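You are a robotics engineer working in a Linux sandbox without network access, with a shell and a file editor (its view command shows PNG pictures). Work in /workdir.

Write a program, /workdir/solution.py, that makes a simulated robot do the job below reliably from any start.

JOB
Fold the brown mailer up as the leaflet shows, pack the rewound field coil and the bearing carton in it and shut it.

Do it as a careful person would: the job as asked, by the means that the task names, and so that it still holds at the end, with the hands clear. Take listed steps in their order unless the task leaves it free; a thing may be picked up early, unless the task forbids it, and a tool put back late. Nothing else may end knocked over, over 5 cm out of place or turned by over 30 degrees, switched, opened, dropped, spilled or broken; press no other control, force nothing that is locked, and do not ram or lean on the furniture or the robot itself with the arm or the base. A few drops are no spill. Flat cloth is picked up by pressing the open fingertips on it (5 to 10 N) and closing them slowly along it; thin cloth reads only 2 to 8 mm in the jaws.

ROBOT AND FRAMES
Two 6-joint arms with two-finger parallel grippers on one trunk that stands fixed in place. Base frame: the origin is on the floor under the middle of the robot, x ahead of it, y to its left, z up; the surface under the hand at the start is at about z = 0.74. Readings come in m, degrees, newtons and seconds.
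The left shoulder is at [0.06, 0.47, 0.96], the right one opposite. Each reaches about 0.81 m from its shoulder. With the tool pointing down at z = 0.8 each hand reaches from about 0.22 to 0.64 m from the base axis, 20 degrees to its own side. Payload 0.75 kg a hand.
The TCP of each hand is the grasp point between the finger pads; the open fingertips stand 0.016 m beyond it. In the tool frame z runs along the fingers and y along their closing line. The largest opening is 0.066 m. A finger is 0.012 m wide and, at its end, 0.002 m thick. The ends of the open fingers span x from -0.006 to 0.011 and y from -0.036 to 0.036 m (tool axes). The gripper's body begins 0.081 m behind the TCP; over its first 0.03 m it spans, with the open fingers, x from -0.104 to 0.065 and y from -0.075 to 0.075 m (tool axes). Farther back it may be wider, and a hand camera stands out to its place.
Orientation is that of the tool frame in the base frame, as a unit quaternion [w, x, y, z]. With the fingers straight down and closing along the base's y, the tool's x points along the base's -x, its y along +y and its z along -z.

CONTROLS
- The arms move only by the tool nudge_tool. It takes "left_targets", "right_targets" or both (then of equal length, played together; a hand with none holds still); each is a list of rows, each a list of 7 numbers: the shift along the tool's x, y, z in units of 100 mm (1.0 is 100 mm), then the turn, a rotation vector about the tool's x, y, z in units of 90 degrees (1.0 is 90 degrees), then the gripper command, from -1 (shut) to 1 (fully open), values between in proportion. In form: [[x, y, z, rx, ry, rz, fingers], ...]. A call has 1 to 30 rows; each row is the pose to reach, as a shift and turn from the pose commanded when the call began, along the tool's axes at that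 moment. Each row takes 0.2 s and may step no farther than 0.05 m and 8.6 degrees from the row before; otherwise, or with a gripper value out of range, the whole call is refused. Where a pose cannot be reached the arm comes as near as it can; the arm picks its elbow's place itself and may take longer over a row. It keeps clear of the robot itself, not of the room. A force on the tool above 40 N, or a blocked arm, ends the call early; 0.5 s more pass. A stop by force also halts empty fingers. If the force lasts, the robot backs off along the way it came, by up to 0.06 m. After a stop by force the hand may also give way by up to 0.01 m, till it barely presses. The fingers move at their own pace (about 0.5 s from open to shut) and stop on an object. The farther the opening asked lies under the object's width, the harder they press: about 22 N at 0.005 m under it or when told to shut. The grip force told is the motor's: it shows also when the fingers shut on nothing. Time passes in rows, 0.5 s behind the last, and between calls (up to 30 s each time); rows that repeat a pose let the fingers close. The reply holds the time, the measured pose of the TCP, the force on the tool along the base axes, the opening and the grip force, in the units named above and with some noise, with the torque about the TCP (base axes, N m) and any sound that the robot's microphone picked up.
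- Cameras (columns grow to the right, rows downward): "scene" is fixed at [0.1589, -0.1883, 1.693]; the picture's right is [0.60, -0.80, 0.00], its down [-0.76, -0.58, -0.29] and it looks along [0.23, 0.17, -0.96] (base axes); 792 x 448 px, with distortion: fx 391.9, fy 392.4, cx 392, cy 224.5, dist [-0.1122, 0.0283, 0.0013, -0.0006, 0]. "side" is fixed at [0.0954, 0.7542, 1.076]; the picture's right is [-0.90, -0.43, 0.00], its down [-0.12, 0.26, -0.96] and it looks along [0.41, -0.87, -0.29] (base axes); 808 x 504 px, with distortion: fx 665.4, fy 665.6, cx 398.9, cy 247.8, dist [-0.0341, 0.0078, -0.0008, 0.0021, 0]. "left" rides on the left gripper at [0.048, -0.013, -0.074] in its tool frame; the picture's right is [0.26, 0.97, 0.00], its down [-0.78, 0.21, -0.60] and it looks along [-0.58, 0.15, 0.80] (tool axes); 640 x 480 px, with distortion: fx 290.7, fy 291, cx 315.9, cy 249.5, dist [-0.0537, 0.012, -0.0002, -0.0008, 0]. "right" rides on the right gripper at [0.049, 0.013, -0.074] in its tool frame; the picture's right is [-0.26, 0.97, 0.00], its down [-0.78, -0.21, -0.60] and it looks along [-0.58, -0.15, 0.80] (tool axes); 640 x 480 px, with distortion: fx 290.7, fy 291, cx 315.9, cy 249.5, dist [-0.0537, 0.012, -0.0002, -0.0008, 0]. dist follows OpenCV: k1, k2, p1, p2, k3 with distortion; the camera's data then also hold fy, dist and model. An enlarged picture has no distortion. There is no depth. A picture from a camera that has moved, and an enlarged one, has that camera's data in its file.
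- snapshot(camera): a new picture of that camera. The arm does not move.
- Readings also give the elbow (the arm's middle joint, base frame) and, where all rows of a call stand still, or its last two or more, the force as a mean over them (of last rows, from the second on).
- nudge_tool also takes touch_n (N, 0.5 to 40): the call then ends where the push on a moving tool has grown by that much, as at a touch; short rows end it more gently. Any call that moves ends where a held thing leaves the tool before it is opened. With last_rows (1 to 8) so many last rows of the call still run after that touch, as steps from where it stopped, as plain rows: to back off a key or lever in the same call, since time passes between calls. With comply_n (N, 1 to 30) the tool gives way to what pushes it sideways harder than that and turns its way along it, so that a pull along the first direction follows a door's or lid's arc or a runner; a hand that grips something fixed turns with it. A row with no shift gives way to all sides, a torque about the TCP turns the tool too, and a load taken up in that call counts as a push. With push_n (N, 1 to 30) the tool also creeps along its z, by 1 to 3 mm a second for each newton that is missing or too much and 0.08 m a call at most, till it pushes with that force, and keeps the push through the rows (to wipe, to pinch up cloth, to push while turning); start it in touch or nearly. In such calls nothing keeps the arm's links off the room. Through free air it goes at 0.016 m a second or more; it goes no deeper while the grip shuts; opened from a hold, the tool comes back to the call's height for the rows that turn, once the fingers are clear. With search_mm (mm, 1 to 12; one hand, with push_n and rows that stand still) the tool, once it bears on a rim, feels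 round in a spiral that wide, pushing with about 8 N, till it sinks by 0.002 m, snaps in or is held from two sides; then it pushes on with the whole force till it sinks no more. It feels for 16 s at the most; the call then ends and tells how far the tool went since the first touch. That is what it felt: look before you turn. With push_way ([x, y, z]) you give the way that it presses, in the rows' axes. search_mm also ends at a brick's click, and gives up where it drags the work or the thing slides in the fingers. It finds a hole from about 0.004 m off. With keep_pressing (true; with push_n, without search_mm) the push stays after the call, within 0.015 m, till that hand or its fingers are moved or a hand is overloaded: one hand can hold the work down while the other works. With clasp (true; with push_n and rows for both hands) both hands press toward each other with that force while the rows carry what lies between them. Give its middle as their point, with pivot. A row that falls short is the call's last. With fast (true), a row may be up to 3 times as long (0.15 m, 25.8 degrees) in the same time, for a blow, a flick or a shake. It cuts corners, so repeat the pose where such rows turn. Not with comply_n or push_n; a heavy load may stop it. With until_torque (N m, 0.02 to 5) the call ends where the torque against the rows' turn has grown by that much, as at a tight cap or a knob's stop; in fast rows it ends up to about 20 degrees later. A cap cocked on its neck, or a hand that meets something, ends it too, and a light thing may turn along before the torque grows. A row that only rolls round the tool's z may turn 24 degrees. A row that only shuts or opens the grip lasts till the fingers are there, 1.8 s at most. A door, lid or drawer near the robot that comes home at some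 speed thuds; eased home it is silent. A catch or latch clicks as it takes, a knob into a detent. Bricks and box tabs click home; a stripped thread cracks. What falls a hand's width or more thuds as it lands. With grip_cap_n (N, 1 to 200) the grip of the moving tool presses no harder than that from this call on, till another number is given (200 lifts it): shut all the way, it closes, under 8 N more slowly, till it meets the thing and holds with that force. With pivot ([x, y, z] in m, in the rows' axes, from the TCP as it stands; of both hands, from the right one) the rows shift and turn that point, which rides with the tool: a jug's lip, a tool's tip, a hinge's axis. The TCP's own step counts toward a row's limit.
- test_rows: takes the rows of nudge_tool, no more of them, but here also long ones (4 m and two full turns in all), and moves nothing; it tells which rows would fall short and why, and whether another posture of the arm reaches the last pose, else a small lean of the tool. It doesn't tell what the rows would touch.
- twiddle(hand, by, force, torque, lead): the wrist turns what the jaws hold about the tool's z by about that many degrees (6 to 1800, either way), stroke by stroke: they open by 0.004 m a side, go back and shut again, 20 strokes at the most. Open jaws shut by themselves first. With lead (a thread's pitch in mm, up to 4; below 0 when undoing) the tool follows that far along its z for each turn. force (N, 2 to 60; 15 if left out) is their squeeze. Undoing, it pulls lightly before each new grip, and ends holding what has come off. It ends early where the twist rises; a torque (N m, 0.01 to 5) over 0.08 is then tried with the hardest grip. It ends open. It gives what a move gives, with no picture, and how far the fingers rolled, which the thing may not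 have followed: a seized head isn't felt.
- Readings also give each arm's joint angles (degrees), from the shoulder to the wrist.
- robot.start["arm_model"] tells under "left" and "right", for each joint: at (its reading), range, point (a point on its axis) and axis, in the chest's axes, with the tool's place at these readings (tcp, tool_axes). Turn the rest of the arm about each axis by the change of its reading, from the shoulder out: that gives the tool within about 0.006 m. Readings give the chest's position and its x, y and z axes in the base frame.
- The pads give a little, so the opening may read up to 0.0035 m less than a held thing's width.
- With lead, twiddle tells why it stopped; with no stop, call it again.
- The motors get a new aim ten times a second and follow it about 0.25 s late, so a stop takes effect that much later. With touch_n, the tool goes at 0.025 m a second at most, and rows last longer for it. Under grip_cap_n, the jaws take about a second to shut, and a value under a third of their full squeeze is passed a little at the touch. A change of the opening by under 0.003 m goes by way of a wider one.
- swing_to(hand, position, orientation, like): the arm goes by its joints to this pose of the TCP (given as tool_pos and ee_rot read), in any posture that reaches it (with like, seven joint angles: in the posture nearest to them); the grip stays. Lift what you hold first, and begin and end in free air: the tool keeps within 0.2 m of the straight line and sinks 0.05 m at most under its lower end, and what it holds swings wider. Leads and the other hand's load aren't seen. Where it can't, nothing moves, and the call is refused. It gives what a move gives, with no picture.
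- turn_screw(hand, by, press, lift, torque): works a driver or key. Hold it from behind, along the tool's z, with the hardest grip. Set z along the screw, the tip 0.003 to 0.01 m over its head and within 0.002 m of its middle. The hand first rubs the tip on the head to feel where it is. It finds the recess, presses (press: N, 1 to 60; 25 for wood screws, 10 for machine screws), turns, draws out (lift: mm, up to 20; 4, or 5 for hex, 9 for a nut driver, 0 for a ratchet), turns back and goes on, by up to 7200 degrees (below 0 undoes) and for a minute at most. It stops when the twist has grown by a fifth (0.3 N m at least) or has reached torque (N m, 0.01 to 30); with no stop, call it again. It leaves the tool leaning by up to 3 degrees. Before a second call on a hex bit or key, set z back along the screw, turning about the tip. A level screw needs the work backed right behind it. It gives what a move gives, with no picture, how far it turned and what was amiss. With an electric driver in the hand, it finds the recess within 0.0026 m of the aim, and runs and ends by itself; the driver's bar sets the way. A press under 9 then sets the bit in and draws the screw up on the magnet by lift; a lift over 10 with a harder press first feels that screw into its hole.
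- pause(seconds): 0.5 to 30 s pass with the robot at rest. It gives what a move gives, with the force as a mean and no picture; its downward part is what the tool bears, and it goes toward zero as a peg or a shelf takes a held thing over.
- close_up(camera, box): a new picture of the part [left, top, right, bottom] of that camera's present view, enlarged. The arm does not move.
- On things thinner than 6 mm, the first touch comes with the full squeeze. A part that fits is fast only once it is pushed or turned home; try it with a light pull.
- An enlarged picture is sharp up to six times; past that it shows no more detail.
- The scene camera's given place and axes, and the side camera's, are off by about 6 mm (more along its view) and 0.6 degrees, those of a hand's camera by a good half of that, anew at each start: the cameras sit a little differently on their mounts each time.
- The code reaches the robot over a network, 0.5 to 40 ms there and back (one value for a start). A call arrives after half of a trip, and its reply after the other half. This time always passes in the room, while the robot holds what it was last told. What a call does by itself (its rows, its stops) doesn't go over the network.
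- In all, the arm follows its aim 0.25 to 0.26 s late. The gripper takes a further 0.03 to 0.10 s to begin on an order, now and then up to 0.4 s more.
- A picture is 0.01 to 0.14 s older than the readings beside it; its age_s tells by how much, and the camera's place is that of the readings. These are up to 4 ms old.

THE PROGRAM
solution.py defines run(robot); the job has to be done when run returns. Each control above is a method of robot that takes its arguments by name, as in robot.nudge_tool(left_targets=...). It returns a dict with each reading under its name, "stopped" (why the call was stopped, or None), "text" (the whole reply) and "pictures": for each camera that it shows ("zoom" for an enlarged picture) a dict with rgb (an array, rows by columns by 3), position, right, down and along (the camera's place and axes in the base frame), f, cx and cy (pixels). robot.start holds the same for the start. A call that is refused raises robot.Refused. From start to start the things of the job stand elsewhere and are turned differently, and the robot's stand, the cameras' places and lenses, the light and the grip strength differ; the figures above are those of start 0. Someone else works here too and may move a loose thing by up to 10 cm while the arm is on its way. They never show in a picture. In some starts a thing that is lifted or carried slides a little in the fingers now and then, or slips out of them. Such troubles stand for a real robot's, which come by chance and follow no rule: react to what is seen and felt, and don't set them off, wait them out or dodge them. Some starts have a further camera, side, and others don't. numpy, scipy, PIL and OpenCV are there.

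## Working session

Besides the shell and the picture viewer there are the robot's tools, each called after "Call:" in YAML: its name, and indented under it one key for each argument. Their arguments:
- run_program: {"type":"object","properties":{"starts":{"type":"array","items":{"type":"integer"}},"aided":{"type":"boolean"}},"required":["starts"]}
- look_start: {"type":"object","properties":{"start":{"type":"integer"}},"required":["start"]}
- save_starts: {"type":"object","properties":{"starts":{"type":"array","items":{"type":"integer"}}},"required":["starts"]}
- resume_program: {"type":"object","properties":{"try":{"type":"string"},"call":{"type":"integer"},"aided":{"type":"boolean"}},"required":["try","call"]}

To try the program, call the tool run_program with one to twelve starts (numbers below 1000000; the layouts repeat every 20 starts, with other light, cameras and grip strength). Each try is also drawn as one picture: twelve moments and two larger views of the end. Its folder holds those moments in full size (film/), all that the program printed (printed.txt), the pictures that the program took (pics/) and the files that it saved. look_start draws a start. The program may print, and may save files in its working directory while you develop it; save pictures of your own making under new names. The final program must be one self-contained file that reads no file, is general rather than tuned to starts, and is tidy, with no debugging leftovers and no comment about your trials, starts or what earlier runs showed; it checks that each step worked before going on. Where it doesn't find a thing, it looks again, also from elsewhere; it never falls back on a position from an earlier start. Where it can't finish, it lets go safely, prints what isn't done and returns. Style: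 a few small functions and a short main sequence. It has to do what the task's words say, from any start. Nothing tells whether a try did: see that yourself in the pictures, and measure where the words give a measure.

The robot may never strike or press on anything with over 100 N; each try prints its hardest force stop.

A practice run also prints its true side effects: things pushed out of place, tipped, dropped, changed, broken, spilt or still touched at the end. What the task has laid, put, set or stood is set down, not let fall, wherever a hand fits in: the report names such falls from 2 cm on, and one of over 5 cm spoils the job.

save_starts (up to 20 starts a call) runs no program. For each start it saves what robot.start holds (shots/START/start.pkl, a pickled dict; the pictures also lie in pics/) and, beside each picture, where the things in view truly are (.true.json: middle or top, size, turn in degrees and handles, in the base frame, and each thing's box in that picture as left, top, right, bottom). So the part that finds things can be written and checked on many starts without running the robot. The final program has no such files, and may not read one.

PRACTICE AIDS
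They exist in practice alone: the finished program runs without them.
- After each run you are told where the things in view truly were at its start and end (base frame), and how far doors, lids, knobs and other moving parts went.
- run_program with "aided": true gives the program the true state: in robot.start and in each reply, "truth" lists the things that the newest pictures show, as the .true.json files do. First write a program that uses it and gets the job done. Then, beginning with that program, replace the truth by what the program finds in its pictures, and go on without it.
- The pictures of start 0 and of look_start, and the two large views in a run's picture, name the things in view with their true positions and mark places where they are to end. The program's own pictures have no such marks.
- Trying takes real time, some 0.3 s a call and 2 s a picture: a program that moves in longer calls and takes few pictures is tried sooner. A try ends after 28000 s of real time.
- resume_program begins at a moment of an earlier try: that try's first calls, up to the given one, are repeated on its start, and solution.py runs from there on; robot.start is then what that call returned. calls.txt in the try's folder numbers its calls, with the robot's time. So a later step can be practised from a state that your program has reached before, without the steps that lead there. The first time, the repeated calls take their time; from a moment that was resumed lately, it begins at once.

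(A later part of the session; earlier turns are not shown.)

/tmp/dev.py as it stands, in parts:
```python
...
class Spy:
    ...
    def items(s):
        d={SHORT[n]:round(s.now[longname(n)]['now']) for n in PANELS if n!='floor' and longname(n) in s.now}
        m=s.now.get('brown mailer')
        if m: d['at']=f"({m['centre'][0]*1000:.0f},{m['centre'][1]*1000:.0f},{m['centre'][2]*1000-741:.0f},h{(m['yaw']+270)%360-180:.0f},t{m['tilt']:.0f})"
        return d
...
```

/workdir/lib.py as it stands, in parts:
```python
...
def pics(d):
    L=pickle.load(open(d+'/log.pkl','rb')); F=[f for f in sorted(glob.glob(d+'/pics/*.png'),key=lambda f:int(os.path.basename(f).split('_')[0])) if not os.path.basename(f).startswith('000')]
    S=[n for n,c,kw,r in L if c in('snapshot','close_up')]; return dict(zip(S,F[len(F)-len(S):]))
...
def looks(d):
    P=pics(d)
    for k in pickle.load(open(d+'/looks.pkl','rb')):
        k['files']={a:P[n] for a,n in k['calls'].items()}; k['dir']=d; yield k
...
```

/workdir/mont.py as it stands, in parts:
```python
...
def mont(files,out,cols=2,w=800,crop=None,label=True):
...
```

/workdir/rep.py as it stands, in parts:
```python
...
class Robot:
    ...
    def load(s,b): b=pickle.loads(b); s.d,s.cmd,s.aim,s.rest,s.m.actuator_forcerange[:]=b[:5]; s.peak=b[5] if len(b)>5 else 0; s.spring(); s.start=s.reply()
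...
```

```bash
cd /workdir && cat src/d_ops.py
```

```text
# ---------------------------------------------------------------- moves

FRICTION = .45


def home(arm):
    """Beside the mailer, with the hand's camera looking at it."""
    return Pose(np.array([350, 20 + 250 * arm.side, 900.]), about(Z, 90 * arm.side) @ np.diag([1, -1, -1]), OPEN)


def retire(rig, *arms):
    rig.swing({arm: home(arm) for arm in arms})
    rig.trail.clear()


def back_off(rig, arm, *shifts, grip=None):
    """Stop pressing and go through shifts given for the left side."""
    p, R, g, _ = arm.aim()
    rig.move(arm, *[Pose(p + np.multiply(shift, [1, arm.side, 1]), R, g if grip is None else grip)
                    for shift in ((0, 0, 0), *shifts)], grip_cap_n=200)


def withdraw(rig):
    """Take the hands back along the way that they came, without pressing."""
    for paths in [paths for paths in rig.trail[::-1] if all(paths.values())]:
        with suppress(Trouble):
            rig.play({arm: [(q, grip, np.zeros(6)) for q, grip in rows[::-1]] for arm, rows in paths.items()}, grip_cap_n=200)
    for _ in range(3):
        with suppress(Trouble):
            return retire(rig, *rig.arms)


def moment(length, angle, rest=0):
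    """The moment (N mm) with which a crease resists at an angle."""
    return .92 * length * np.clip((angle - rest) / (13 + .75 * max(rest, 0)), 0, 1)


def hold(rig, box, arm, place, roll, lean, pitch=0, force=(0, 0, -14), above=90, grip=0, yaw=0):
    """Press the card on the table with the closed fingertips."""
    def at(height, force=(0, 0, 0)):
        return box.pose(arm, (*place, CARD + 5 * sin(lean) + height), roll, lean, pitch, grip, force=force, yaw=yaw)
    rig.swing({arm: at(above)})
    rig.move(arm, at(7), free=True)
    rig.move(arm, at(2), at(0, (0, 0, -6)), rest=True)
    rig.press(arm, at(0, force).load)


def station(box, heading):
    """Where the mailer is worked on. While it is flat, it has room to be farther from the robot only if it lies aslant."""
    x = 349 if box.folds["back"] > 70 else np.interp(heading, [-40, -22, -8, -2], [358, 330, 330, 335])
    return np.array([x, np.interp(heading, [-40, -22], [58, 42]), TABLE])


def course(box, heading):
    """Put the mailer, step by step, at the places on its way to the station."""
    start, off = box.heading, box.origin - station(box, box.heading)
    for t in np.linspace(0, 1, 2 + int(np.linalg.norm(off) / 10 + abs(heading - start) / 3))[1:]:
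        box.heading = start + (heading - start) * t
        box.origin = station(box, box.heading) + off * (1 - t)
        yield


def drag(rig, box, heading):
    """Slide the blank over the table under the fingertips of both hands."""
    turned = 15 if np.linalg.norm(box.origin - station(box, box.heading)) > 70 else 30
    heading = np.clip(heading, box.heading - turned, box.heading + turned)
    middle = (box.heading + heading) / 2
    spots = {arm: (np.clip(340 - box.origin[0] + 130 * arm.side * sin(middle), -26, 26), 130) for arm in rig.arms}

    def at(arm, height, press=0):
        place = (*spots[arm], CARD + 1 + height)
        pitch = np.interp(box.pose(arm, place, 0).place[0], [260, 460], [-12, 15])
        return box.pose(arm, place, 180, 15, pitch, force=-press * Z, yaw=-arm.side * box.heading)
    rig.swing({arm: at(arm, 60) for arm in rig.arms})
    rig.play({arm: arm.line([at(arm, 8)], 30) for arm in rig.arms}, free=True)
    rig.play({arm: arm.line([at(arm, 0, 6)], 4) for arm in rig.arms}, rest=True)
    poses = {arm: [at(arm, 0, 6)] for arm in rig.arms}
    for _ in course(box, heading):
        for arm, path in poses.items():
            pose = at(arm, 0, 6)
            pull = FRICTION * 6 * unit((pose.place - path[-1].place) * [1, 1, 0])
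            path.append(pose._replace(load=pose.load + np.r_[pull, np.cross(pose.axes @ TIP, pull)]))
    rig.play({arm: arm.line(path, 30) for arm, path in poses.items()})
    rig.play({arm: arm.line([at(arm, 0), at(arm, 3), at(arm, 60)], 30) for arm in rig.arms})
    retire(rig, *rig.arms)


def start_front(rig, box):
    """Tip up the flat front wall: one finger stands on its crease, the other bears on its notch.

    The outer finger closes while it hovers just over the table, and is then seated on the table
    to get hold of the whole edge.
    """
    arm = rig.left

    def at(tilt, press=0, height=0, grip=0):
        pose = box.pose(arm, (-48, 0, CARD + height), 90, 0, -tilt, grip or arm.opening, 1, -press * Z)
        couple = moment(180, tilt + 3) if tilt > 0 else -press * 30
        return pose._replace(grip=grip, load=pose.load + np.r_[0, 0, 0, about(Z, box.heading) @ Y * couple * (press > 0)])
    rig.swing({arm: at(-2.1, 0, 50, OPEN)})
    rig.reach(arm, at(-2.1, 0, 25, OPEN), at(-2.1, 0, 6, OPEN), step=12, within=1.4)
    rig.move(arm, at(-2.1, 10, 3, OPEN), at(-2.1, 10, 0, OPEN), rest=True)
    rig.jaws(arm, 0, grip_cap_n=4)
    rig.move(arm, at(-3.6, 20), rest=True)
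    rig.move(arm, at(3, 20), grip_cap_n=12)
    tilt, held = 3, arm.opening
    while tilt < 38 and 45 < arm.opening < held + 2.5:
        tilt += 12
        rig.move(arm, at(tilt - 6, 15), at(tilt, 15 - tilt / 20))
    rig.move(arm, at(tilt, 0, 1.5))
    rig.move(arm, *[at(tilt, 0, 2, min(arm.opening + 7, OPEN))] * 2, grip_cap_n=200)
    back_off(rig, arm, (0, 0, 8), (15, 0, 80))
    retire(rig, arm)
    return {"front": 15}


def fold_front(rig, box):
    """Push the front wall up and far over, so that it springs back to upright."""
    left, right, start = rig.left, rig.right, box.folds["front"]
    depth = min(63 * sin(start) - 3.5, 10)

    def at(angle, spring=0, away=(0, 0, 0)):
        along, out = np.array([-cos(angle), 0, sin(angle)]), np.array([-sin(angle), 0, -cos(angle)])
        tip = np.array([-56.5, 30, 1.5]) + 63 * along + 1.5 * out - depth * (Z if angle < 90 else along)
        slope = np.interp(angle, [10, 45, 90, 150], [25, 15, -20, -65])
        force = np.array([cos(slope), 0, sin(slope)]) * spring / np.interp(angle, [90, 100], [63, 63 - depth]) / sin(angle + slope)
        return box.pose(left, tip + away, 90, np.interp(angle, [30, 100], [10, 22]), 3, OPEN, -1, force)
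    hold(rig, box, right, (32, 25), 270, 30, force=(-1, 0, -14), yaw=box.heading)
    rig.swing({left: at(start, 0, (-7, 20, 60))})
    rig.reach(left, at(start, 0, (-7, 0, 15)), at(start, 0, (-7, 0, 0)), step=15, within=1.5)
    for part in np.array_split(np.linspace(start, 147, 28), 7):
        rig.move(left, *[at(a, moment(180, a + 3, start)) for a in part])
    rig.wait(12)
    rig.move(left, *[at(a, moment(180, a, 88)) for a in np.linspace(140, 80, 8)], at(80, 0, (-6, 20, 40)))
    back_off(rig, right, (0, 30, 90))
    retire(rig, left, right)
    return {"front": 87, "left front ear": -14, "right front ear": -14}


def pinch_front(rig, box, arm, v, roll, lean, upright=86):
    """Take the front wall by its top, coming from the robot's side, and set it upright; returns the hand's pose."""
    def at(angle, *away):
        place, _ = box.spot(arm, (-106, v, 1.5), {"front": angle})
        return box.pose(arm, place + away, roll, lean, 90 - angle, 50)
    start = np.clip(box.folds["front"], 76, 100)
    rig.swing({arm: at(start, -30, 150 - v, 60)})
    rig.reach(arm, at(start, -30, 0, 30), at(start, -6, 0, 22), at(start, 0, 0, 0), within=2.5)
    rig.jaws(arm, 0)
    if arm.opening < 1.5:
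        raise Trouble("the fingers missed the front wall")
    return at(upright, 0, 0, 0)._replace(grip=0)


def let_go(rig, arm):
    back_off(rig, arm)
    rig.jaws(arm, 40)
    back_off(rig, arm, (0, 0, 22), (-30, 0, 30), (-30, 130, 60))


def slide(rig, box, heading):
    """Take the mailer by its front wall, and bring it to the station."""
    arm = rig.left
    held = pinch_front(rig, box, arm, 18, 270, 12)
    start, turned, poses = box.origin, box.heading, []
    for _ in course(box, heading):
        R = about(Z, box.heading - turned)
        poses.append(Pose(box.origin + R @ (held.place - start) + Z, R @ held.axes, 0))
    rig.move(arm, *poses)
    let_go(rig, arm)
    retire(rig, arm)


def behind_lid(box, arm, angle, radius, lean, skew, grip, spring=0, away=(0, 0, 0)):
    """The hand lies across the lid's edge, with one fingertip on its outer face."""
    along, out = np.array([cos(angle), 0, sin(angle)]), np.array([sin(angle), 0, -cos(angle)])
    return box.pose(arm, [56.5, 70, 0] + radius * along + away, 180, lean, angle + 3, grip, 1, -out * spring / radius, skew)


def start_back(rig, box):
    """Get a finger under the lid, and push the back wall upright."""
    left, right = rig.left, rig.right

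    def at(angle, rest=None, away=(0, 0, 0)):
        lean, skew, grip = (np.interp(angle, [5, 25, 45, 65], row) for row in ([60, 78, 88, 92], [0, 5, 10, 10], [OPEN, OPEN, 46, 46]))
        return behind_lid(box, right, angle, 90, lean, skew, grip, 0 if rest is None else moment(180, angle, rest), away)
    rig.swing({right: at(5, away=(0, 100, 80))}, [right])
    rig.move(right, at(5, away=(0, 80, 20)), free=True)
    held = pinch_front(rig, box, left, -50, 90, 12)
    rig.move(left, *[box.tipped(held, (51, 224, 0), (-232, 164, 0), a) for a in (6, 13)])
    rig.move(right, at(5, away=(0, 45, 8)), at(5), step=20)
    rig.move(left, *[box.tipped(held, (51, 224, 0), (-232, 164, 0), a) for a in (6, 2)])
    let_go(rig, left)
    hold(rig, box, left, (-18, -30), -40, 15, 10, above=95)
    rig.move(right, *[at(a, 0) for a in np.linspace(10, 102, 20)])
    rig.wait(5)
    rig.move(right, *[at(a, 55) for a in np.linspace(96, 50, 7)], at(50, away=(0, 100, 10)))
    back_off(rig, left, (0, 10, 20), (-10, 110, 100))
    retire(rig, left, right)
    return {"back": 57}


def fold_back(rig, box):
    """Push the back wall far over, holding the mailer by its left side, clear of the lid's way."""
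    left, right, start = rig.left, rig.right, box.folds["back"]

    def at(angle, rest=None, away=(0, 0, 0)):
        lean, skew = np.interp(angle, [55, 90, 148], [98, 104, 130]), np.interp(angle, [90, 135], [20, 0])
        spring = 0 if rest is None else moment(180, angle, rest) + np.interp(angle, [136, 150], [0, 300])
        return behind_lid(box, right, angle, np.interp(angle, [65, 130, 150], [86, 68, 64]), lean, skew, 46, spring, away)
    hold(rig, box, left, (0, 180), 270, 20, grip=OPEN)
    rig.swing({right: at(start - 12, away=(0, 110, 50))}, [right])
    rig.move(right, at(start - 12, away=(0, 80, 10)), at(start - 10), free=True)
    for part in np.array_split(np.linspace(start, 150, 20), 4):
        rig.move(right, *[at(a, start) for a in part])
    rig.wait(24)
    rig.move(right, *[at(a, 88) for a in np.linspace(144, 78, 10)], at(78, away=(0, 100, 15)))
    back_off(rig, left, (0, 0, 90))
    retire(rig, left, right)
    return {"back": 88, "left back ear": -10, "right back ear": -10}


def fold_ears(rig, box, arm, holder):
    """Sweep one side's ears far inward, so that they spring back in line with the floor's edge."""
    hold(rig, box, holder, (-15, 25), 0, 15, 10, above=95)
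    for wall, way, low, *hand in (("back", 1, 20, (90, 90, 97, 100), (48, 48, 52, 55), (-38, -22, 12, 22)),
                                  ("front", -1, 38, (90, 75, 50, 50), (43, 44, 45, 45), (0, 0, -3, -20))):
        start = box.fold(arm, wall + " ear")

        def at(angle, rest=None, away=(0, 0, 0)):
            height = np.interp(angle, [30, 75, 148], [low, 38, 27]) if rest != 88 else 17 + angle / 15
            place, inward = box.spot(arm, (way * (56.5 + height), 131, -3), {wall: 88, wall + " ear": angle})
            roll, lean, yaw = (np.interp(angle, [0, 35, 85, 135], row) for row in hand)
            return box.pose(arm, place + away, roll, lean, force=inward * (0 if rest is None else moment(50, angle, rest) / 41), yaw=yaw)
        if start < 78:
            rig.swing({arm: at(start - 22, away=(0, 45, 80))}, [arm])
            rig.move(arm, at(start - 22, away=(0, 40, 30)), at(start - 22, away=(0, 20, 5)), at(start - 18), free=True)
            for part in np.array_split(np.linspace(start, 148, 20), 3):
                rig.move(arm, *[at(a, start) for a in part])
            rig.wait(10)
            rig.move(arm, *[at(a, 88) for a in np.linspace(140, 72, 7)], at(72, away=(0, 55, 25)))
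    back_off(rig, holder, (0, 10, 20), (-10, 110, 100))
    retire(rig, arm, holder)
    return {arm.name + " front ear": 89, arm.name + " back ear": 89, "front": 79, "back": 77}


def square_back(rig, box, arm):
    """Push the lid from behind till the back wall's ears stand on the floor, out of the side wall's way."""
    def at(u, v=116, z=140):
        return box.pose(arm, (u, v, z), 90, 10, -5)
    behind = box.spot(arm, (196, 116, -22), {"lid": box.folds["lid"]})[0][0]
    rig.swing({arm: at(behind, 190, 170)})
    rig.move(arm, at(behind, 160), at(behind), free=True)
    rig.move(arm, at(50), at(68), step=4)
    rig.move(arm, at(85), at(85, 200, 170))


def on_inner_wall(box, arm, outer, bend, off=0):
    """A spot on the inner wall's outer face, and the force that holds the creases there."""
    place, inward = box.spot(arm, (-12, 208, -off), {"outer": outer, "top": bend, "inner": bend})
    return place, inward * moment(108, bend) / 47


def bear_down(rig, arm, held):
    rig.move(arm, held, rest=True)
    rig.press(arm, np.r_[-12 * Z, 0, 0, 0])


def start_side(rig, box, arm, holder):
    """Tip the mailer, get a finger under one side, and curl that side up."""
    def at(outer, push=1, away=(0, 0, 0)):
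        place, force = on_inner_wall(box, arm, outer, np.interp(outer, [0, 45, 75, 90], [0, 12, 30, 42]))
        place = place + np.interp(outer, [24, 40], [1, 0]) * np.array([0, -4, -8]) + away
        return box.pose(arm, place, 0, np.interp(outer, [30, 80], [55, 42]), 3, np.interp(outer, [45, 85], [OPEN, 45]), -1, push * force)
    held = pinch_front(rig, box, holder, 50, 270, 25)
    rig.swing({arm: at(24, 0, (0, 75, 50))}, [arm])
    rig.move(arm, at(24, 0, (0, 75, 5)), free=True)
    tilted = box.tipped(held, (51, -224 * arm.side, 0), (arm.side, .6, 0), 12.5)
    rig.move(holder, tilted)
    rig.move(arm, at(24, 0), step=20)
    bear_down(rig, holder, held)
    for part in np.array_split(np.linspace(26, 96, 18), 3):
        rig.move(arm, *[at(a) for a in part])
    rig.move(arm, *[at(a, 0) for a in np.linspace(84, 42, 7)], at(42, 0, (0, 45, 20)), at(42, 0, (0, 60, 70)))
    let_go(rig, holder)
    retire(rig, arm, holder)
    return {arm.name + " outer": 46, arm.name + " top": 35, arm.name + " inner": 7}


def fold_side(rig, box, arm, holder):
    """Roll the inner wall over the ears, and squeeze it against the outer wall till its tabs are home.

    The inner finger starts by the crease and slides toward the edge, which draws the outer wall
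    upright; the outer finger then backs that wall."""
    def at(v, z, lean, grip, force=(0, 0)):
        return box.pose(arm, (-12, v, z), 0, lean, 8, grip, 1, (0, *force))

    def rolling(angle):
        radius = np.interp(angle, [0, 70], [24, 46])
        v, z = 85.5 - radius * cos(angle), 67 - radius * sin(angle)
        grip = 95 - v + np.interp(angle, [0, 15, 70, 90], [4, 2, 1, -2])
        return at(v, z, np.interp(angle, [0, 45], [8, 0]), grip, (0, -2 * cos(angle)))

    def astride(lean, grip, v=90):
        return box.pose(arm, (-12, v, 12), 0, lean, 8, grip)
    bear_down(rig, holder, pinch_front(rig, box, holder, 50, 270, 25, 90))
    square_back(rig, box, arm)
    rig.swing({arm: at(188, 140, 10, OPEN)})
    rig.move(arm, at(182, 70, 10, OPEN), free=True)
    rig.move(arm, at(140, 74, 14, OPEN, (-1, 0)), at(100, 78, 19, OPEN, (-1.5, 0)), at(60, 78, 19, OPEN, (-2, -1)),
             at(46, 76, 19, 56, (-2, -1)), at(57, 69, 14, 42, (-1, -2)), step=12)
    for part in np.array_split(np.linspace(5, 78, 10), 3):
        rig.move(arm, *map(rolling, part))
    rig.move(arm, astride(-5, 28, 83))
    for _ in range(3):
        rig.move(arm, astride(-3, 20, 85), astride(0, 10, 88), astride(4, 0), astride(6, 0))
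        rig.jaws(arm, 0)
        if arm.opening < 13:
            break
    for lean in 0, -5, -9, 0:
        rig.move(arm, astride(lean, 0))
    back_off(rig, arm, grip=30)
    rig.jaws(arm, 30)
    back_off(rig, arm, (0, 0, 80))
    rig.move(arm, at(88, 76, 0, 0), free=True)
    for z, press in (67, 5), (66, 12), (65, 17):
        rig.move(arm, at(88, z, 0, 0, (0, -press)))
    back_off(rig, arm, (0, 0, 40))
    let_go(rig, holder)
    retire(rig, arm, holder)
    return {f"{arm.name} {part}": 90 for part in ("outer", "top", "inner", "front ear", "back ear")}
```

```bash
cd /workdir && cat src/e_close.py src/x_main.py src/y_dev.py src/z_steps.py lib.py mk.py
```

```text
def grasps(arm, place, yaw, sides):
    """Poses that take a thing across its width, those first that keep the hand's body over the table's middle."""
    found = []
    for bearing in yaw + np.arange(0, 360, 360 / sides):
        R = about(Z, bearing) @ about(Y, -12) @ np.diag([1, -1, -1])
        pose = Pose(place + 5 * Z - R @ TIP, R, OPEN)
        body = pose.place + np.array([(-104, 0, -130), (65, 0, -60), (0, 76, -80), (0, -76, -80)]) @ R.T
        q = inverse(arm.side, *pose[:2], np.eye(6)[4] * 999)
        if abs(q[5]) < rad(165):
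            found.append((max(abs(body[:, 0] - 420).max(), 150), bearing, pose))
    return [pose for *_, pose in sorted(found)]


def raised(pose, height):
    return pose._replace(place=pose.place + height * Z)


def pack(rig, box, thing):
    """Carry a thing from the table into the mailer."""
    arm, v = rig.right, thing.berth
    there = grasps(arm, thing.place, thing.yaw, thing.sides)[0]
    rig.swing({arm: raised(there, 110)})
    spot(rig, box, thing, arm)
    there = grasps(arm, thing.place, thing.yaw, thing.sides)[0]
    rig.swing({arm: raised(there, 80)})
    rig.reach(arm, raised(there, 50), raised(there, 22), within=1.5)
    rig.move(arm, there, step=12)
    rig.jaws(arm, 0)
    rig.move(arm, raised(there, 100)._replace(grip=0), step=25)

    def at(height, aside=0, grip=0):
        return box.pose(arm, (8, v + aside, CARD + 5 + height), 0, 0, 12, grip)
    rig.swing({arm: at(100, 190 - v)})
    rig.reach(arm, at(90), within=1.5)
    rig.move(arm, at(10), at(-1), step=15)
    loose = arm.opening + 8
    rig.jaws(arm, loose)
    rig.move(arm, at(30, grip=loose), at(110, grip=loose), at(130, 120, loose), step=30)
    retire(rig, arm)


def hold_front(rig, box, arm):
    """Pin the mailer down by its front wall, with the hand's body clear of the tuck and the wing."""
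    v, lean = (18, 12) if box.fold(arm, "wing") > 30 else (56, 25)
    bear_down(rig, arm, pinch_front(rig, box, arm, v, 270, lean))


def crease_tuck(rig, box, arm, holder):
    """Take the tuck by its edge and bend it, only so far that it will still press on the front wall."""
    def at(tuck, grip=0, away=(0, 0, 0)):
        place, _ = box.spot(arm, (260, 66, 1.5), {"tuck": tuck})
        return box.pose(arm, place + away, 180, 90, box.folds["back"] + box.folds["lid"] + tuck, grip, skew=20)
    start = box.folds["tuck"]
    hold_front(rig, box, holder)
    rig.swing({arm: at(start, 50, (0, 110, 0))}, [arm])
    rig.reach(arm, at(start, 50, (0, 40, 0)), at(start, 50), within=2.5)
    rig.jaws(arm, 0)
    rig.move(arm, *map(at, np.linspace(start, 118, 9)), *map(at, np.linspace(104, 60, 4)))
    rig.jaws(arm, 40)
    rig.move(arm, at(60, 40, (0, 110, 0)))
    let_go(rig, holder)
    retire(rig, arm, holder)
    return {"tuck": 57}


def fold_wing(rig, box, arm, holder):
    """Sweep a wing round with one finger and squeeze it on the lid, so that it springs back to square."""
    start = box.fold(arm, "wing")

    def at(wing, push=1, away=(0, 0, 0), slack=0):
        yielded = np.interp(wing - start, [0, 15, 45, 100], [0, 1, 1, .2])
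        folds = {"back": box.folds["back"] + 3 * yielded, "lid": box.folds["lid"] + 9 * yielded}
        edge, inward = box.spot(arm, (181, 136, 0), folds | {"wing": wing})
        _, face = box.spot(arm, (181, 136, 0), folds | {"wing": max(wing, 45)})
        grip = min(80 * cos(wing / 2) + np.interp(wing, [90, 115], [14, 5]) + slack, OPEN)
        force = push * inward * moment(100, wing, start) / 40 * np.interp(wing, [95, 115], [1, 0])
        return box.pose(arm, edge - 14 * np.cross(face, Z) - slack * X / 2 + away, 90, 75, sum(folds.values()) - 90, grip, -1,
                        force, yaw=np.interp(wing, [40, 105, 180], [20, -35, 0]))
    hold_front(rig, box, holder)
    rig.swing({arm: at(start, 0, (20, 70, 20), 10)}, [arm])
    rig.move(arm, at(start, 0, (18, 30, 0), 10), at(start, 0, (12, 0, 0), 10), free=True)
    for part in np.array_split(np.linspace(start, 170, 20), 7):
        rig.move(arm, *map(at, part))
    rig.move(arm, *[at(170, 0, slack=-12)] * 2)
    if arm is rig.right:  # folded farther, this wing leaves room for a finger behind the tuck
        rig.wait(15)
    rig.move(arm, *[at(a, 0, slack=10) for a in np.linspace(160, 90, 7)], at(90, 0, (0, 70, 20), 10))
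    let_go(rig, holder)
    retire(rig, arm, holder)
    return {arm.name + " wing": 97}


def shut_lid(rig, box):
    """One hand takes the tuck by its edge and leads it in behind the front wall; the other presses the lid home."""
    left, right, (back, lid0, tuck0) = rig.left, rig.right, (box.folds[part] for part in ("back", "lid", "tuck"))

    def folds(lid):
        return {"back": min(back + (lid - lid0) / 2, 90), "lid": lid}

    def on_tuck(lid, tuck, grip=0, aside=0, force=(0, 0, 0)):
        place, _ = box.spot(right, (269, 67 + aside, 1.5), folds(lid) | {"tuck": tuck})
        return box.pose(right, place, 180, 90, sum(folds(lid).values()) + tuck, grip, force=force, skew=-22)

    def on_lid(lid, press=2, away=(0, 0, 0)):
        place, inward = box.spot(left, (178, 0, 0), folds(lid))
        return box.pose(left, place + away, 90, 12, force=press * (inward - Z) / 2)

    def both(*stages):
        rig.steer({right: [on_tuck(lid, tuck, force=np.array([1.8, 0, .8]) * (tuck - 65) / 50) for lid, tuck in stages],
                   left: [on_lid(lid + (tuck - 65) / 20, 1 + (tuck - 65) / 16) for lid, tuck in stages]}, step=20)
    rig.swing({right: on_tuck(lid0, tuck0, 36, 120)}, [right])
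    rig.reach(right, on_tuck(lid0, tuck0, 36, 45), on_tuck(lid0, tuck0, 36), within=2)
    rig.jaws(right, 0)
    rig.move(right, *[on_tuck(lid, tuck0, force=(-.5, 0, -2.5)) for lid in (lid0 + 6, 15, 25)], step=8)
    rig.steer({right: [on_tuck(lid, tuck0 + 8, force=(0, 0, -1.5)) for lid in (34, 42, 50)]})
    box.origin[:2] += (right.actual().place - right.aim().place)[:2]
    rig.swing({left: on_lid(50, 0, (10, 80, 70))})
    rig.reach(left, on_lid(50, 0, (8, 0, 35)), on_lid(50, 0, (4, 0, 7)), within=2)
    rig.move(left, on_lid(50), step=4)
    both(*[(50, tuck) for tuck in (73, 80, 87, 94)])
    both((50, 100), (51, 106), (52, 112))
    both((56, 112), (60, 112), (63, 110))
    rig.move(right, on_tuck(63, 102))
    rig.jaws(right, 8)
    rig.steer({left: [on_lid(66)]})
    rig.move(right, on_tuck(63, 102, 8, 30), raised(on_tuck(63, 102, 8, 120), 40))
    rig.steer({left: [on_lid(75, 3), on_lid(83, 3)]}, step=4)
    rig.move(left, on_lid(92, 8), step=4)
    rig.wait(15)
    back_off(rig, left, (0, 0, 8))
    back_off(rig, left, (0, 0, 80))
    retire(rig, left, right)
    return {"lid": 91, "tuck": 88, "back": 90, "left wing": 90, "right wing": 90}


# ---------------------------------------------------------------- the job

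class Thing:
    def __init__(self, name, sides, berth):
        self.name, self.sides, self.berth, self.place, self.yaw = name, sides, berth, None, 0


def raise_front(rig, box):
    return (fold_front if box.folds["front"] > 6 else start_front)(rig, box)


def raise_back(rig, box):
    return (fold_back if box.folds["back"] > 40 else start_back)(rig, box)


def close_side(rig, box, arm, holder):
    return (fold_side if box.fold(arm, "outer") > 25 else start_side)(rig, box, arm, holder)


def steps(rig, box):
    """The leaflet's steps: what is to be done, the test that it is, and the move with its arguments."""
    def past(angle, *parts):
        return lambda: all(box.folds[part] > angle for part in parts)

    def packed(thing):
        return lambda: (abs(box.local(rig.left, thing.place - box.origin)[:2]) < [45, 70]).all()
    sides = rig.arms, rig.arms[::-1]
    return [("fold the front wall up", past(70, "front"), raise_front),
            ("fold the back wall up", past(74, "back"), raise_back),
            *[(f"fold the {arm.name} ears in", past(78, arm.name + " front ear", arm.name + " back ear"), fold_ears, arm, holder)
              for arm, holder in sides],
            *[(f"roll the {arm.name} wall in", past(80, arm.name + " outer", arm.name + " inner"), close_side, arm, holder)
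              for arm, holder in sides],
            *[(f"pack the {thing.name}", packed(thing), pack, thing) for thing in box.things],
            ("fold the tuck", past(45, "tuck"), crease_tuck, rig.right, rig.left),
            *[(f"fold the {arm.name} wing", past(82, arm.name + " wing"), fold_wing, arm, holder) for arm, holder in sides],
            ("shut the lid", past(85, "lid"), shut_lid)]


def attempt(rig, box, move, *arguments):
    """Make a move and look at what came of it."""
    expected = None
    try:
        expected = move(rig, box, *arguments)
    except Trouble as trouble:
        say(f"## {move.__name__}: {trouble}")
        withdraw(rig)
    look(rig, box, expected or {})


def settle(rig, box):
    """Bring the mailer to where both hands can reach all of it."""
    flat = box.folds["front"] < 60
    heading = -40 if flat else 0 if box.folds["back"] > 70 else -2
    for _ in range(7):
        if (abs(np.r_[box.origin - station(box, heading), box.heading - heading]) < [9, 18, 1, 4.5]).all() or box.folds["lid"] > 20:
            return
        attempt(rig, box, drag if flat else slide, heading)


def see_to(rig, box, name, done, move, *arguments):
    for _ in range(OPT.get('tries',5)):
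        if done():
            return
        settle(rig, box)
        attempt(rig, box, move, *arguments)
    if not done():
        raise Trouble(f"could not {name}")


import pickle, base64, zlib, traceback
LONG={'front':'front wall','back':'back wall','lid':'lid','tuck':'tuck flap','wing':'lid wing','outer':'outer wall','top':'wall top','inner':'inner wall'}
def longname(n):
    if n=='floor': return 'brown mailer'
    w=n.split(' ',1); return 'brown mailer '+(LONG[n] if len(w)==1 else w[0]+' '+LONG.get(w[1],w[1]))
SHORT={n:''.join(w[0] for w in n.split()) if ' ' in n else n[0].upper() for n in PANELS}
class Spy:
    def __init__(s,robot,n=0): s.r=robot; s.n=n; s.start=robot.start; s.Refused=robot.Refused; s.truth={}; s.now={}; s.log=[]; s.note(robot.start); s.rig=None; s.box=None
    def note(s,r):
        s.t=r.get('t',s.__dict__.get('t',0))
        if r.get('truth'): s.now={t['name']:t for t in r['truth']}; s.truth.update(s.now); s.__dict__.setdefault('when',{}).update(dict.fromkeys(s.now,s.n))
    def __getattr__(s,k):
        def call(**kw):
            r=getattr(s.r,k)(**kw); s.n+=1; s.note(r)
            s.log.append((s.n,k,kw,{a:b for a,b in r.items() if a!='pictures'}))
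            if r.get('heard'): print('SOUND',s.n,s.step,r['heard'][:30])
            if r.get('stopped') or any('reach' in a for a in r): print('STOP',s.n,s.step,str(r.get('stopped'))[11:32],str(r.get('stopped'))[70:80],[r[a][:50] for a in r if 'reach' in a])
            if k in('nudge_tool','pause'):
                out=''
                for arm in (s.rig.left,s.rig.right):
                    if arm.name+'_targets' in kw:
                        arm.read(r); p,R=arm.actual()[:2]; M=about(Z,s.box.heading); tip=M.T@(p+R@TIP-s.box.origin); e=M.T@(p-arm.aim()[0])
                        out+=f" {arm.name[0].upper()}{len(kw[arm.name+'_targets'])} tip({tip[0]:.0f},{tip[1]:.0f},{tip[2]:.1f}) e({e[0]:.1f},{e[1]:.1f},{e[2]:.1f}) op{arm.opening:.1f}"
                say(f"{s.n} t{s.t:.0f}{out} | {s.diff()}"+(' !'+str(r['stopped']) if r.get('stopped') else '')+(' '+r['heard'] if r.get('heard') else ''))
            return r
        return call
    def items(s):
        d={SHORT[n]:round(s.now[longname(n)]['now']) for n in PANELS if n!='floor' and longname(n) in s.now}
        m=s.now.get('brown mailer')
        if m: d['at']=f"({m['centre'][0]*1000:.0f},{m['centre'][1]*1000:.0f},{m['centre'][2]*1000-741:.0f},h{(m['yaw']+270)%360-180:.0f},t{m['tilt']:.0f})"
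        return d
    def state(s): return ' '.join(f'{k}={v}' for k,v in s.items().items() if v!=0)
    def diff(s):
        d=s.items(); old=s.__dict__.setdefault('old',{}); out=' '.join(f'{k}={v}' for k,v in d.items() if old.get(k,0)!=v); old.update(d); return out
LINES=[]
def say(t):
    LINES.append(t)
    if VERBOSE: print(t)
def real(rig): return not hasattr(type(rig.robot.r),'shot')
def gauge(spy,p): return about(Z,spy.gauge[2])@p+np.r_[spy.gauge[:2],0]
def true_box(spy,seen,old):
    box=Mailer(old.origin,old.heading); box.folds=dict(old.folds)
    for n in PANELS:
        if n!='floor' and longname(n) in seen: box.folds[n]=float(spy.truth[longname(n)]['now'])
    m=spy.truth['brown mailer']; free=[n for n in ('front','back','left outer','right outer') if longname(n) not in seen and any(PANELS[c][0]==n and longname(c) in seen for c in PANELS)]
    x0=np.r_[np.array(m['centre'][:2])*1000,(m['yaw']+270)%360-180,[box.folds[n] for n in free]]
    mid={n:np.r_[(np.min(P[3],0)+np.max(P[3],0))/2,1.5] for n,P in PANELS.items()}
    def res(x):
        box.origin,box.heading=np.r_[x[:2],740],x[2]; box.folds.update(zip(free,x[3:])); F=box.frames()
        return np.concatenate([(F[n][0]@mid[n]+F[n][1]-1000*np.array(seen[longname(n)]['centre']))*(1 if n.split()[-1] in('floor','front','back','outer','top','inner') else .4) for n in PANELS if longname(n) in seen]+[(x-x0)*([.3,.3,1]+[.01]*len(free))])
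    res(least_squares(res,x0,loss='soft_l1').x)
    for n in free: box.folds[n]=(box.folds[n]+180)%360-180
    box.origin,box.heading=gauge(spy,box.origin),box.heading+spy.gauge[2]
    return box
def record(rig,box,kind,arms,expected={}):
    spy=rig.robot; seen={} if real(rig) else dict(spy.now); calls={}
    if real(rig):
        for a in arms: spy.snapshot(camera=a.name); seen.update(spy.now); calls[a.name]=spy.n
        spy.snapshot(camera='scene'); seen.update(spy.now)
    spy.now=seen; guess=Mailer(box.origin,box.heading); guess.folds=box.folds|expected; true=true_box(spy,seen,guess)
    things={t.name:(gauge(spy,np.array(spy.truth[t.name]['centre'])*1000),spy.truth[t.name]['yaw']+spy.gauge[2]) for t in box.things if t.name in spy.truth}
    spy.looks.append(dict(kind=kind,step=spy.step,calls=calls,arms={a.name:(a.errors.copy(),a.q.copy()) for a in rig.arms},before=(box.origin.copy(),box.heading,dict(box.folds)),true=(true.origin,true.heading,dict(true.folds)),seen=list(seen),expected=expected,things=things))
    for t in box.things:
        if t.name in things: t.place,t.yaw=np.r_[things[t.name][0][:2],740],things[t.name][1]
    return true
def true_look(rig,box,expected={}):
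    true=record(rig,box,'look',rig.arms,expected); box.origin,box.heading,box.folds=true.origin,true.heading,true.folds
    say(f"-- look {rig.robot.n} {rig.robot.step} ({box.origin[0]:.0f},{box.origin[1]:.0f},{box.heading:.0f}) "+' '.join(f'{SHORT[n]}={v:.0f}' for n,v in box.folds.items() if abs(v)>.6))
def true_spot(rig,box,thing,arm): record(rig,box,'spot',[arm])
def dump(rig,box,name):
    spy=rig.robot; b=dict(box.__dict__); b['things']=[t.__dict__ for t in box.things]
    return pickle.dumps(dict(n=spy.n,box=b,left=rig.left.__dict__,right=rig.right.__dict__,truth=spy.truth,now=spy.now,gauge=spy.gauge))
def revive(robot,blob):
    spy=Spy(robot); rig=Rig(spy); box=Mailer((340,40,740),0); spy.rig,spy.box,spy.gauge,spy.looks,spy.step=rig,box,np.zeros(3),[],''
    box.things=[Thing('rewound field coil',2,-28),Thing('bearing carton',4,28)]
    if blob:
        st=pickle.loads(blob); spy.n=st['n']; spy.truth=st['truth']; spy.now=st['now']; spy.gauge=st['gauge']; rig.left.__dict__.update(st['left']); rig.right.__dict__.update(st['right'])
        for t,d in zip(box.things,st['box'].pop('things')): t.__dict__.update(d)
        box.__dict__.update(st['box'])
    return rig,box
VERBOSE=1; OPT={}

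look,spot=true_look,true_spot
def warm(rig,box):
    if real(rig):
        ok=calibrate(rig,box); spy=rig.robot; true=true_box(spy,dict(spy.now),box); spy.gauge[2]=box.heading-true.heading; spy.gauge[:2]=(box.origin-about(Z,spy.gauge[2])@true.origin)[:2]
        print('cal',ok,np.round(box.origin-true.origin,1)[:2],round(spy.gauge[2],2))
    elif OPT.get('survey'):
        for *place,roll,lean,pitch in SURVEY: rig.swing({arm:Mailer((0,20,TABLE),0).pose(arm,place,roll,lean,pitch,OPEN) for arm in rig.arms},rig.arms if lean>35 else ())
    else:
        retire(rig,*rig.arms)
        for d in ([60,-60,-50],[-30,-30,30],[0,0,0]): rig.swing({a:home(a)._replace(place=home(a).place+np.multiply(d,[1,a.side,1])) for a in rig.arms})
    retire(rig,*rig.arms); look(rig,box)
NAMES_='warm front back earsL earsR sideL sideR coil carton crease wingL wingR lid'.split()
def nth(k):
    def go(rig,box):
        rig.robot.step=NAMES_[k]
        if k==0: warm(rig,box)
        else: see_to(rig,box,*steps(rig,box)[k-1])
    return go
STEPS=[(n,nth(k)) for k,n in enumerate(NAMES_)]
import glob,pickle,os,sys,numpy as np
src=''.join(open(f).read() for f in sorted(glob.glob('/workdir/src/*.py'))); open('/tmp/dev.py','w').write(src)
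exec(compile(src,'/tmp/dev.py','exec'))
np.set_printoptions(precision=2,suppress=True,linewidth=190)
def draw(view,box,k=1,crop=False):
    im=cv2.resize(np.ascontiguousarray(view.picture['rgb'][...,::-1]),None,fx=k,fy=k,interpolation=cv2.INTER_CUBIC); pn,pts,n,free=view.edges(box); at=view.pixels(carried(stacked(box),pn,pts))
    for p,f in zip(at,free): cv2.circle(im,tuple(np.int32(((p+.5)*k-.5)*16)),int(10*k**.5),(0,255,0) if f else (255,255,0),-1,cv2.LINE_AA,4)
    if crop:
        c=np.int32(np.clip(np.median(at,0),crop,np.array(view.brown.shape[::-1])-crop)*k); r=int(crop*k); im=im[c[1]-r:c[1]+r,c[0]-r:c[0]+r]
    return im
import json,cv2
from mont import mont
def pics(d):
    L=pickle.load(open(d+'/log.pkl','rb')); F=[f for f in sorted(glob.glob(d+'/pics/*.png'),key=lambda f:int(os.path.basename(f).split('_')[0])) if not os.path.basename(f).startswith('000')]
    S=[n for n,c,kw,r in L if c in('snapshot','close_up')]; return dict(zip(S,F[len(F)-len(S):]))
def picture(f): return dict(json.load(open(f[:-3]+'json')),rgb=cv2.imread(f)[...,::-1].copy())
class FakeArm(Arm):
    def __init__(s,name,errors,q): s.name,s.side,s.errors,s.q=name,1 if name=='left' else -1,errors,q
def mailer(t): b=Mailer(t[0],t[1]); b.folds=dict(t[2]); return b
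def looks(d):
    P=pics(d)
    for k in pickle.load(open(d+'/looks.pkl','rb')):
        k['files']={a:P[n] for a,n in k['calls'].items()}; k['dir']=d; yield k
def views(k): return [View(picture(f),FakeArm(a,*k['arms'][a])) for a,f in k['files'].items()]
"""python3 mk.py first last [try]: dev build; with try, embed that try's checkpoint before `first`"""
import sys,glob,pickle,base64,zlib,os
src=''.join(open(f).read() for f in sorted(glob.glob('/workdir/src/*.py')))
G={}; exec(src,G); names=[n for n,_ in G['STEPS']]; a,b=names.index(sys.argv[1]),names.index(sys.argv[2]); blob=None
if len(sys.argv)>3:
    d=glob.glob(f'/workdir/runs/{sys.argv[3]}*')[0]; blob=open(f'{d}/ck_{(sys.argv+[names[a-1]])[4]}.pkl','rb').read(); print('resume',os.path.basename(d),'call',pickle.loads(blob)['n'])
src+=f'''
BLOB={base64.b64encode(zlib.compress(blob)) if blob else None!r}
def run(robot):
    rig,box=revive(robot,BLOB and zlib.decompress(base64.b64decode(BLOB))); rig.robot.diff()
    global VERBOSE; VERBOSE={int(os.environ.get('V',0))}; done=None
    try:
        for n,f in STEPS[{a}:{b+1}]:
            f(rig,box); say(f'== {{n}} {{rig.robot.n}}'); done=n; open(f'ck_{{n}}.pkl','wb').write(dump(rig,box,n))
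    except Trouble as e: print('FAIL',e)
    except Exception: print(traceback.format_exc(limit=-3))
    print('last done:',done,'moves:',' '.join(l['step'] for l in rig.robot.looks if l['kind']=='look'))
    pickle.dump(rig.robot.log,open('log.pkl','wb')); pickle.dump(rig.robot.looks,open('looks.pkl','wb')); open('lines.txt','w').write('\\n'.join(LINES))
'''
open('/workdir/solution.py','w').write(src)
```

```bash
cd /workdir && python3 - <<'E'
import json,glob,numpy as np
for s in range(20):
    T={}
    for f in glob.glob(f'shots/{s}/**/*.true.json',recursive=True)+glob.glob(f'pics/*start{s}_*.true.json'):
        d=json.load(open(f)); d=d if isinstance(d,list) else d.get('things',d)
        for t in d: T[t['name']]=t
    o=[(n,t) for n,t in T.items() if 'mailer' not in n]
    print(s,' | '.join(f"{n.split()[-1]} {t['centre'][0]*1000:.0f},{t['centre'][1]*1000:.0f},{t.get('yaw',0):.0f}" for n,t in sorted(o) if 'centre' in t))
E
ls runs | tail -8; ls shots/0 shots/0/*|head -20
```

```text
0 carton 356,-248,-115 | coil 471,-202,-18
1 carton 528,-261,-93 | coil 356,-258,170
2 carton 516,-270,117 | coil 318,-228,-27
3 carton 452,-216,-142 | coil 310,-239,51
4 carton 576,-221,27 | coil 370,-232,-41
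5 carton 218,-255,61 | coil 477,-209,-117
6 carton 453,-202,5 | coil 389,-285,-169
7 carton 314,-246,126 | coil 549,-237,142
8 carton 383,-321,1 | coil 544,-228,-84
9 carton 573,-227,-112 | plug 360,299,-90 | coil 416,-328,-153
10 carton 548,-238,106 | coil 321,-271,-28
11 carton 498,-265,-146 | coil 378,-264,74
12 carton 461,-206,80 | coil 327,-199,-5
13 carton 246,-235,39 | coil 484,-219,115
14 carton 347,-245,-27 | coil 521,-225,-3
15 carton 226,-240,171 | coil 442,-240,140
16 carton 624,-226,38 | coil 349,-248,-16
17 carton 431,-251,37 | coil 321,-257,3
18 carton 399,-268,-93 | coil 536,-235,105
19 carton 387,-237,-105 | coil 274,-252,-120
050_start4
050_start8
051_start12
051_start13
051_start19
051_start4
051_start5
051_start8
shots/0/start.pkl

shots/0:
pics
start.pkl

shots/0/pics:
000_left.json
000_left.png
000_left.true.json
000_right.json
000_right.png
000_right.true.json
000_scene.json
000_scene.png
000_scene.true.json
000_side.json
000_side.png
000_side.true.json
```

```bash
cd /workdir && cat mont.py; python3 - <<'E'
from lib import *
d=glob.glob('runs/051*12*')[0]
K=list(looks(d)); print(d,[(i,k['step'],k['kind']) for i,k in enumerate(K)])
P=pics(d)
ims=[]
for i in (5,9,13,15,len(K)-1):
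    k=K[i]; ims+=[cv2.imread(f) for f in k['files'].values()]; ims.append(cv2.resize(cv2.imread(P[max(k['calls'].values())+1])[60:360,150:550],(640,480)))
mont(ims,'tmp/a.png',3,480)
E
```

```text
import sys,cv2,numpy as np
def mont(files,out,cols=2,w=800,crop=None,label=True):
    ims=[]
    for f in files:
        im=cv2.imread(f) if isinstance(f,str) else f
        if crop: im=im[crop[1]:crop[3],crop[0]:crop[2]]
        im=cv2.resize(im,(w,int(im.shape[0]*w/im.shape[1])),interpolation=cv2.INTER_AREA if w<im.shape[1] else cv2.INTER_CUBIC)
        if label and isinstance(f,str): cv2.putText(im,f.split('/')[-1][:-4],(4,16),0,0.55,(0,255,255),1,cv2.LINE_AA)
        ims.append(im)
    h=max(i.shape[0] for i in ims)
    ims=[np.pad(i,((0,h-i.shape[0]),(0,0),(0,0))) for i in ims]
    while len(ims)%cols: ims.append(ims[0]*0)
    cv2.imwrite(out,np.vstack([np.hstack(ims[k:k+cols]) for k in range(0,len(ims),cols)]))
if __name__=='__main__':
    mont(sys.argv[3:],'tmp/a.png',int(sys.argv[1]),int(sys.argv[2]))
runs/051_start12 [(0, 'warm', 'look'), (1, 'front', 'look'), (2, 'front', 'look'), (3, 'front', 'look'), (4, 'front', 'look'), (5, 'front', 'look'), (6, 'front', 'look'), (7, 'back', 'look'), (8, 'back', 'look'), (9, 'back', 'look'), (10, 'earsL', 'look'), (11, 'earsL', 'look'), (12, 'earsR', 'look'), (13, 'earsR', 'look'), (14, 'sideL', 'look'), (15, 'sideL', 'look'), (16, 'sideR', 'look'), (17, 'sideR', 'look'), (18, 'coil', 'spot'), (19, 'coil', 'look'), (20, 'carton', 'spot'), (21, 'carton', 'look'), (22, 'crease', 'look'), (23, 'wingL', 'look'), (24, 'wingR', 'look'), (25, 'wingR', 'look'), (26, 'lid', 'look')]
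```

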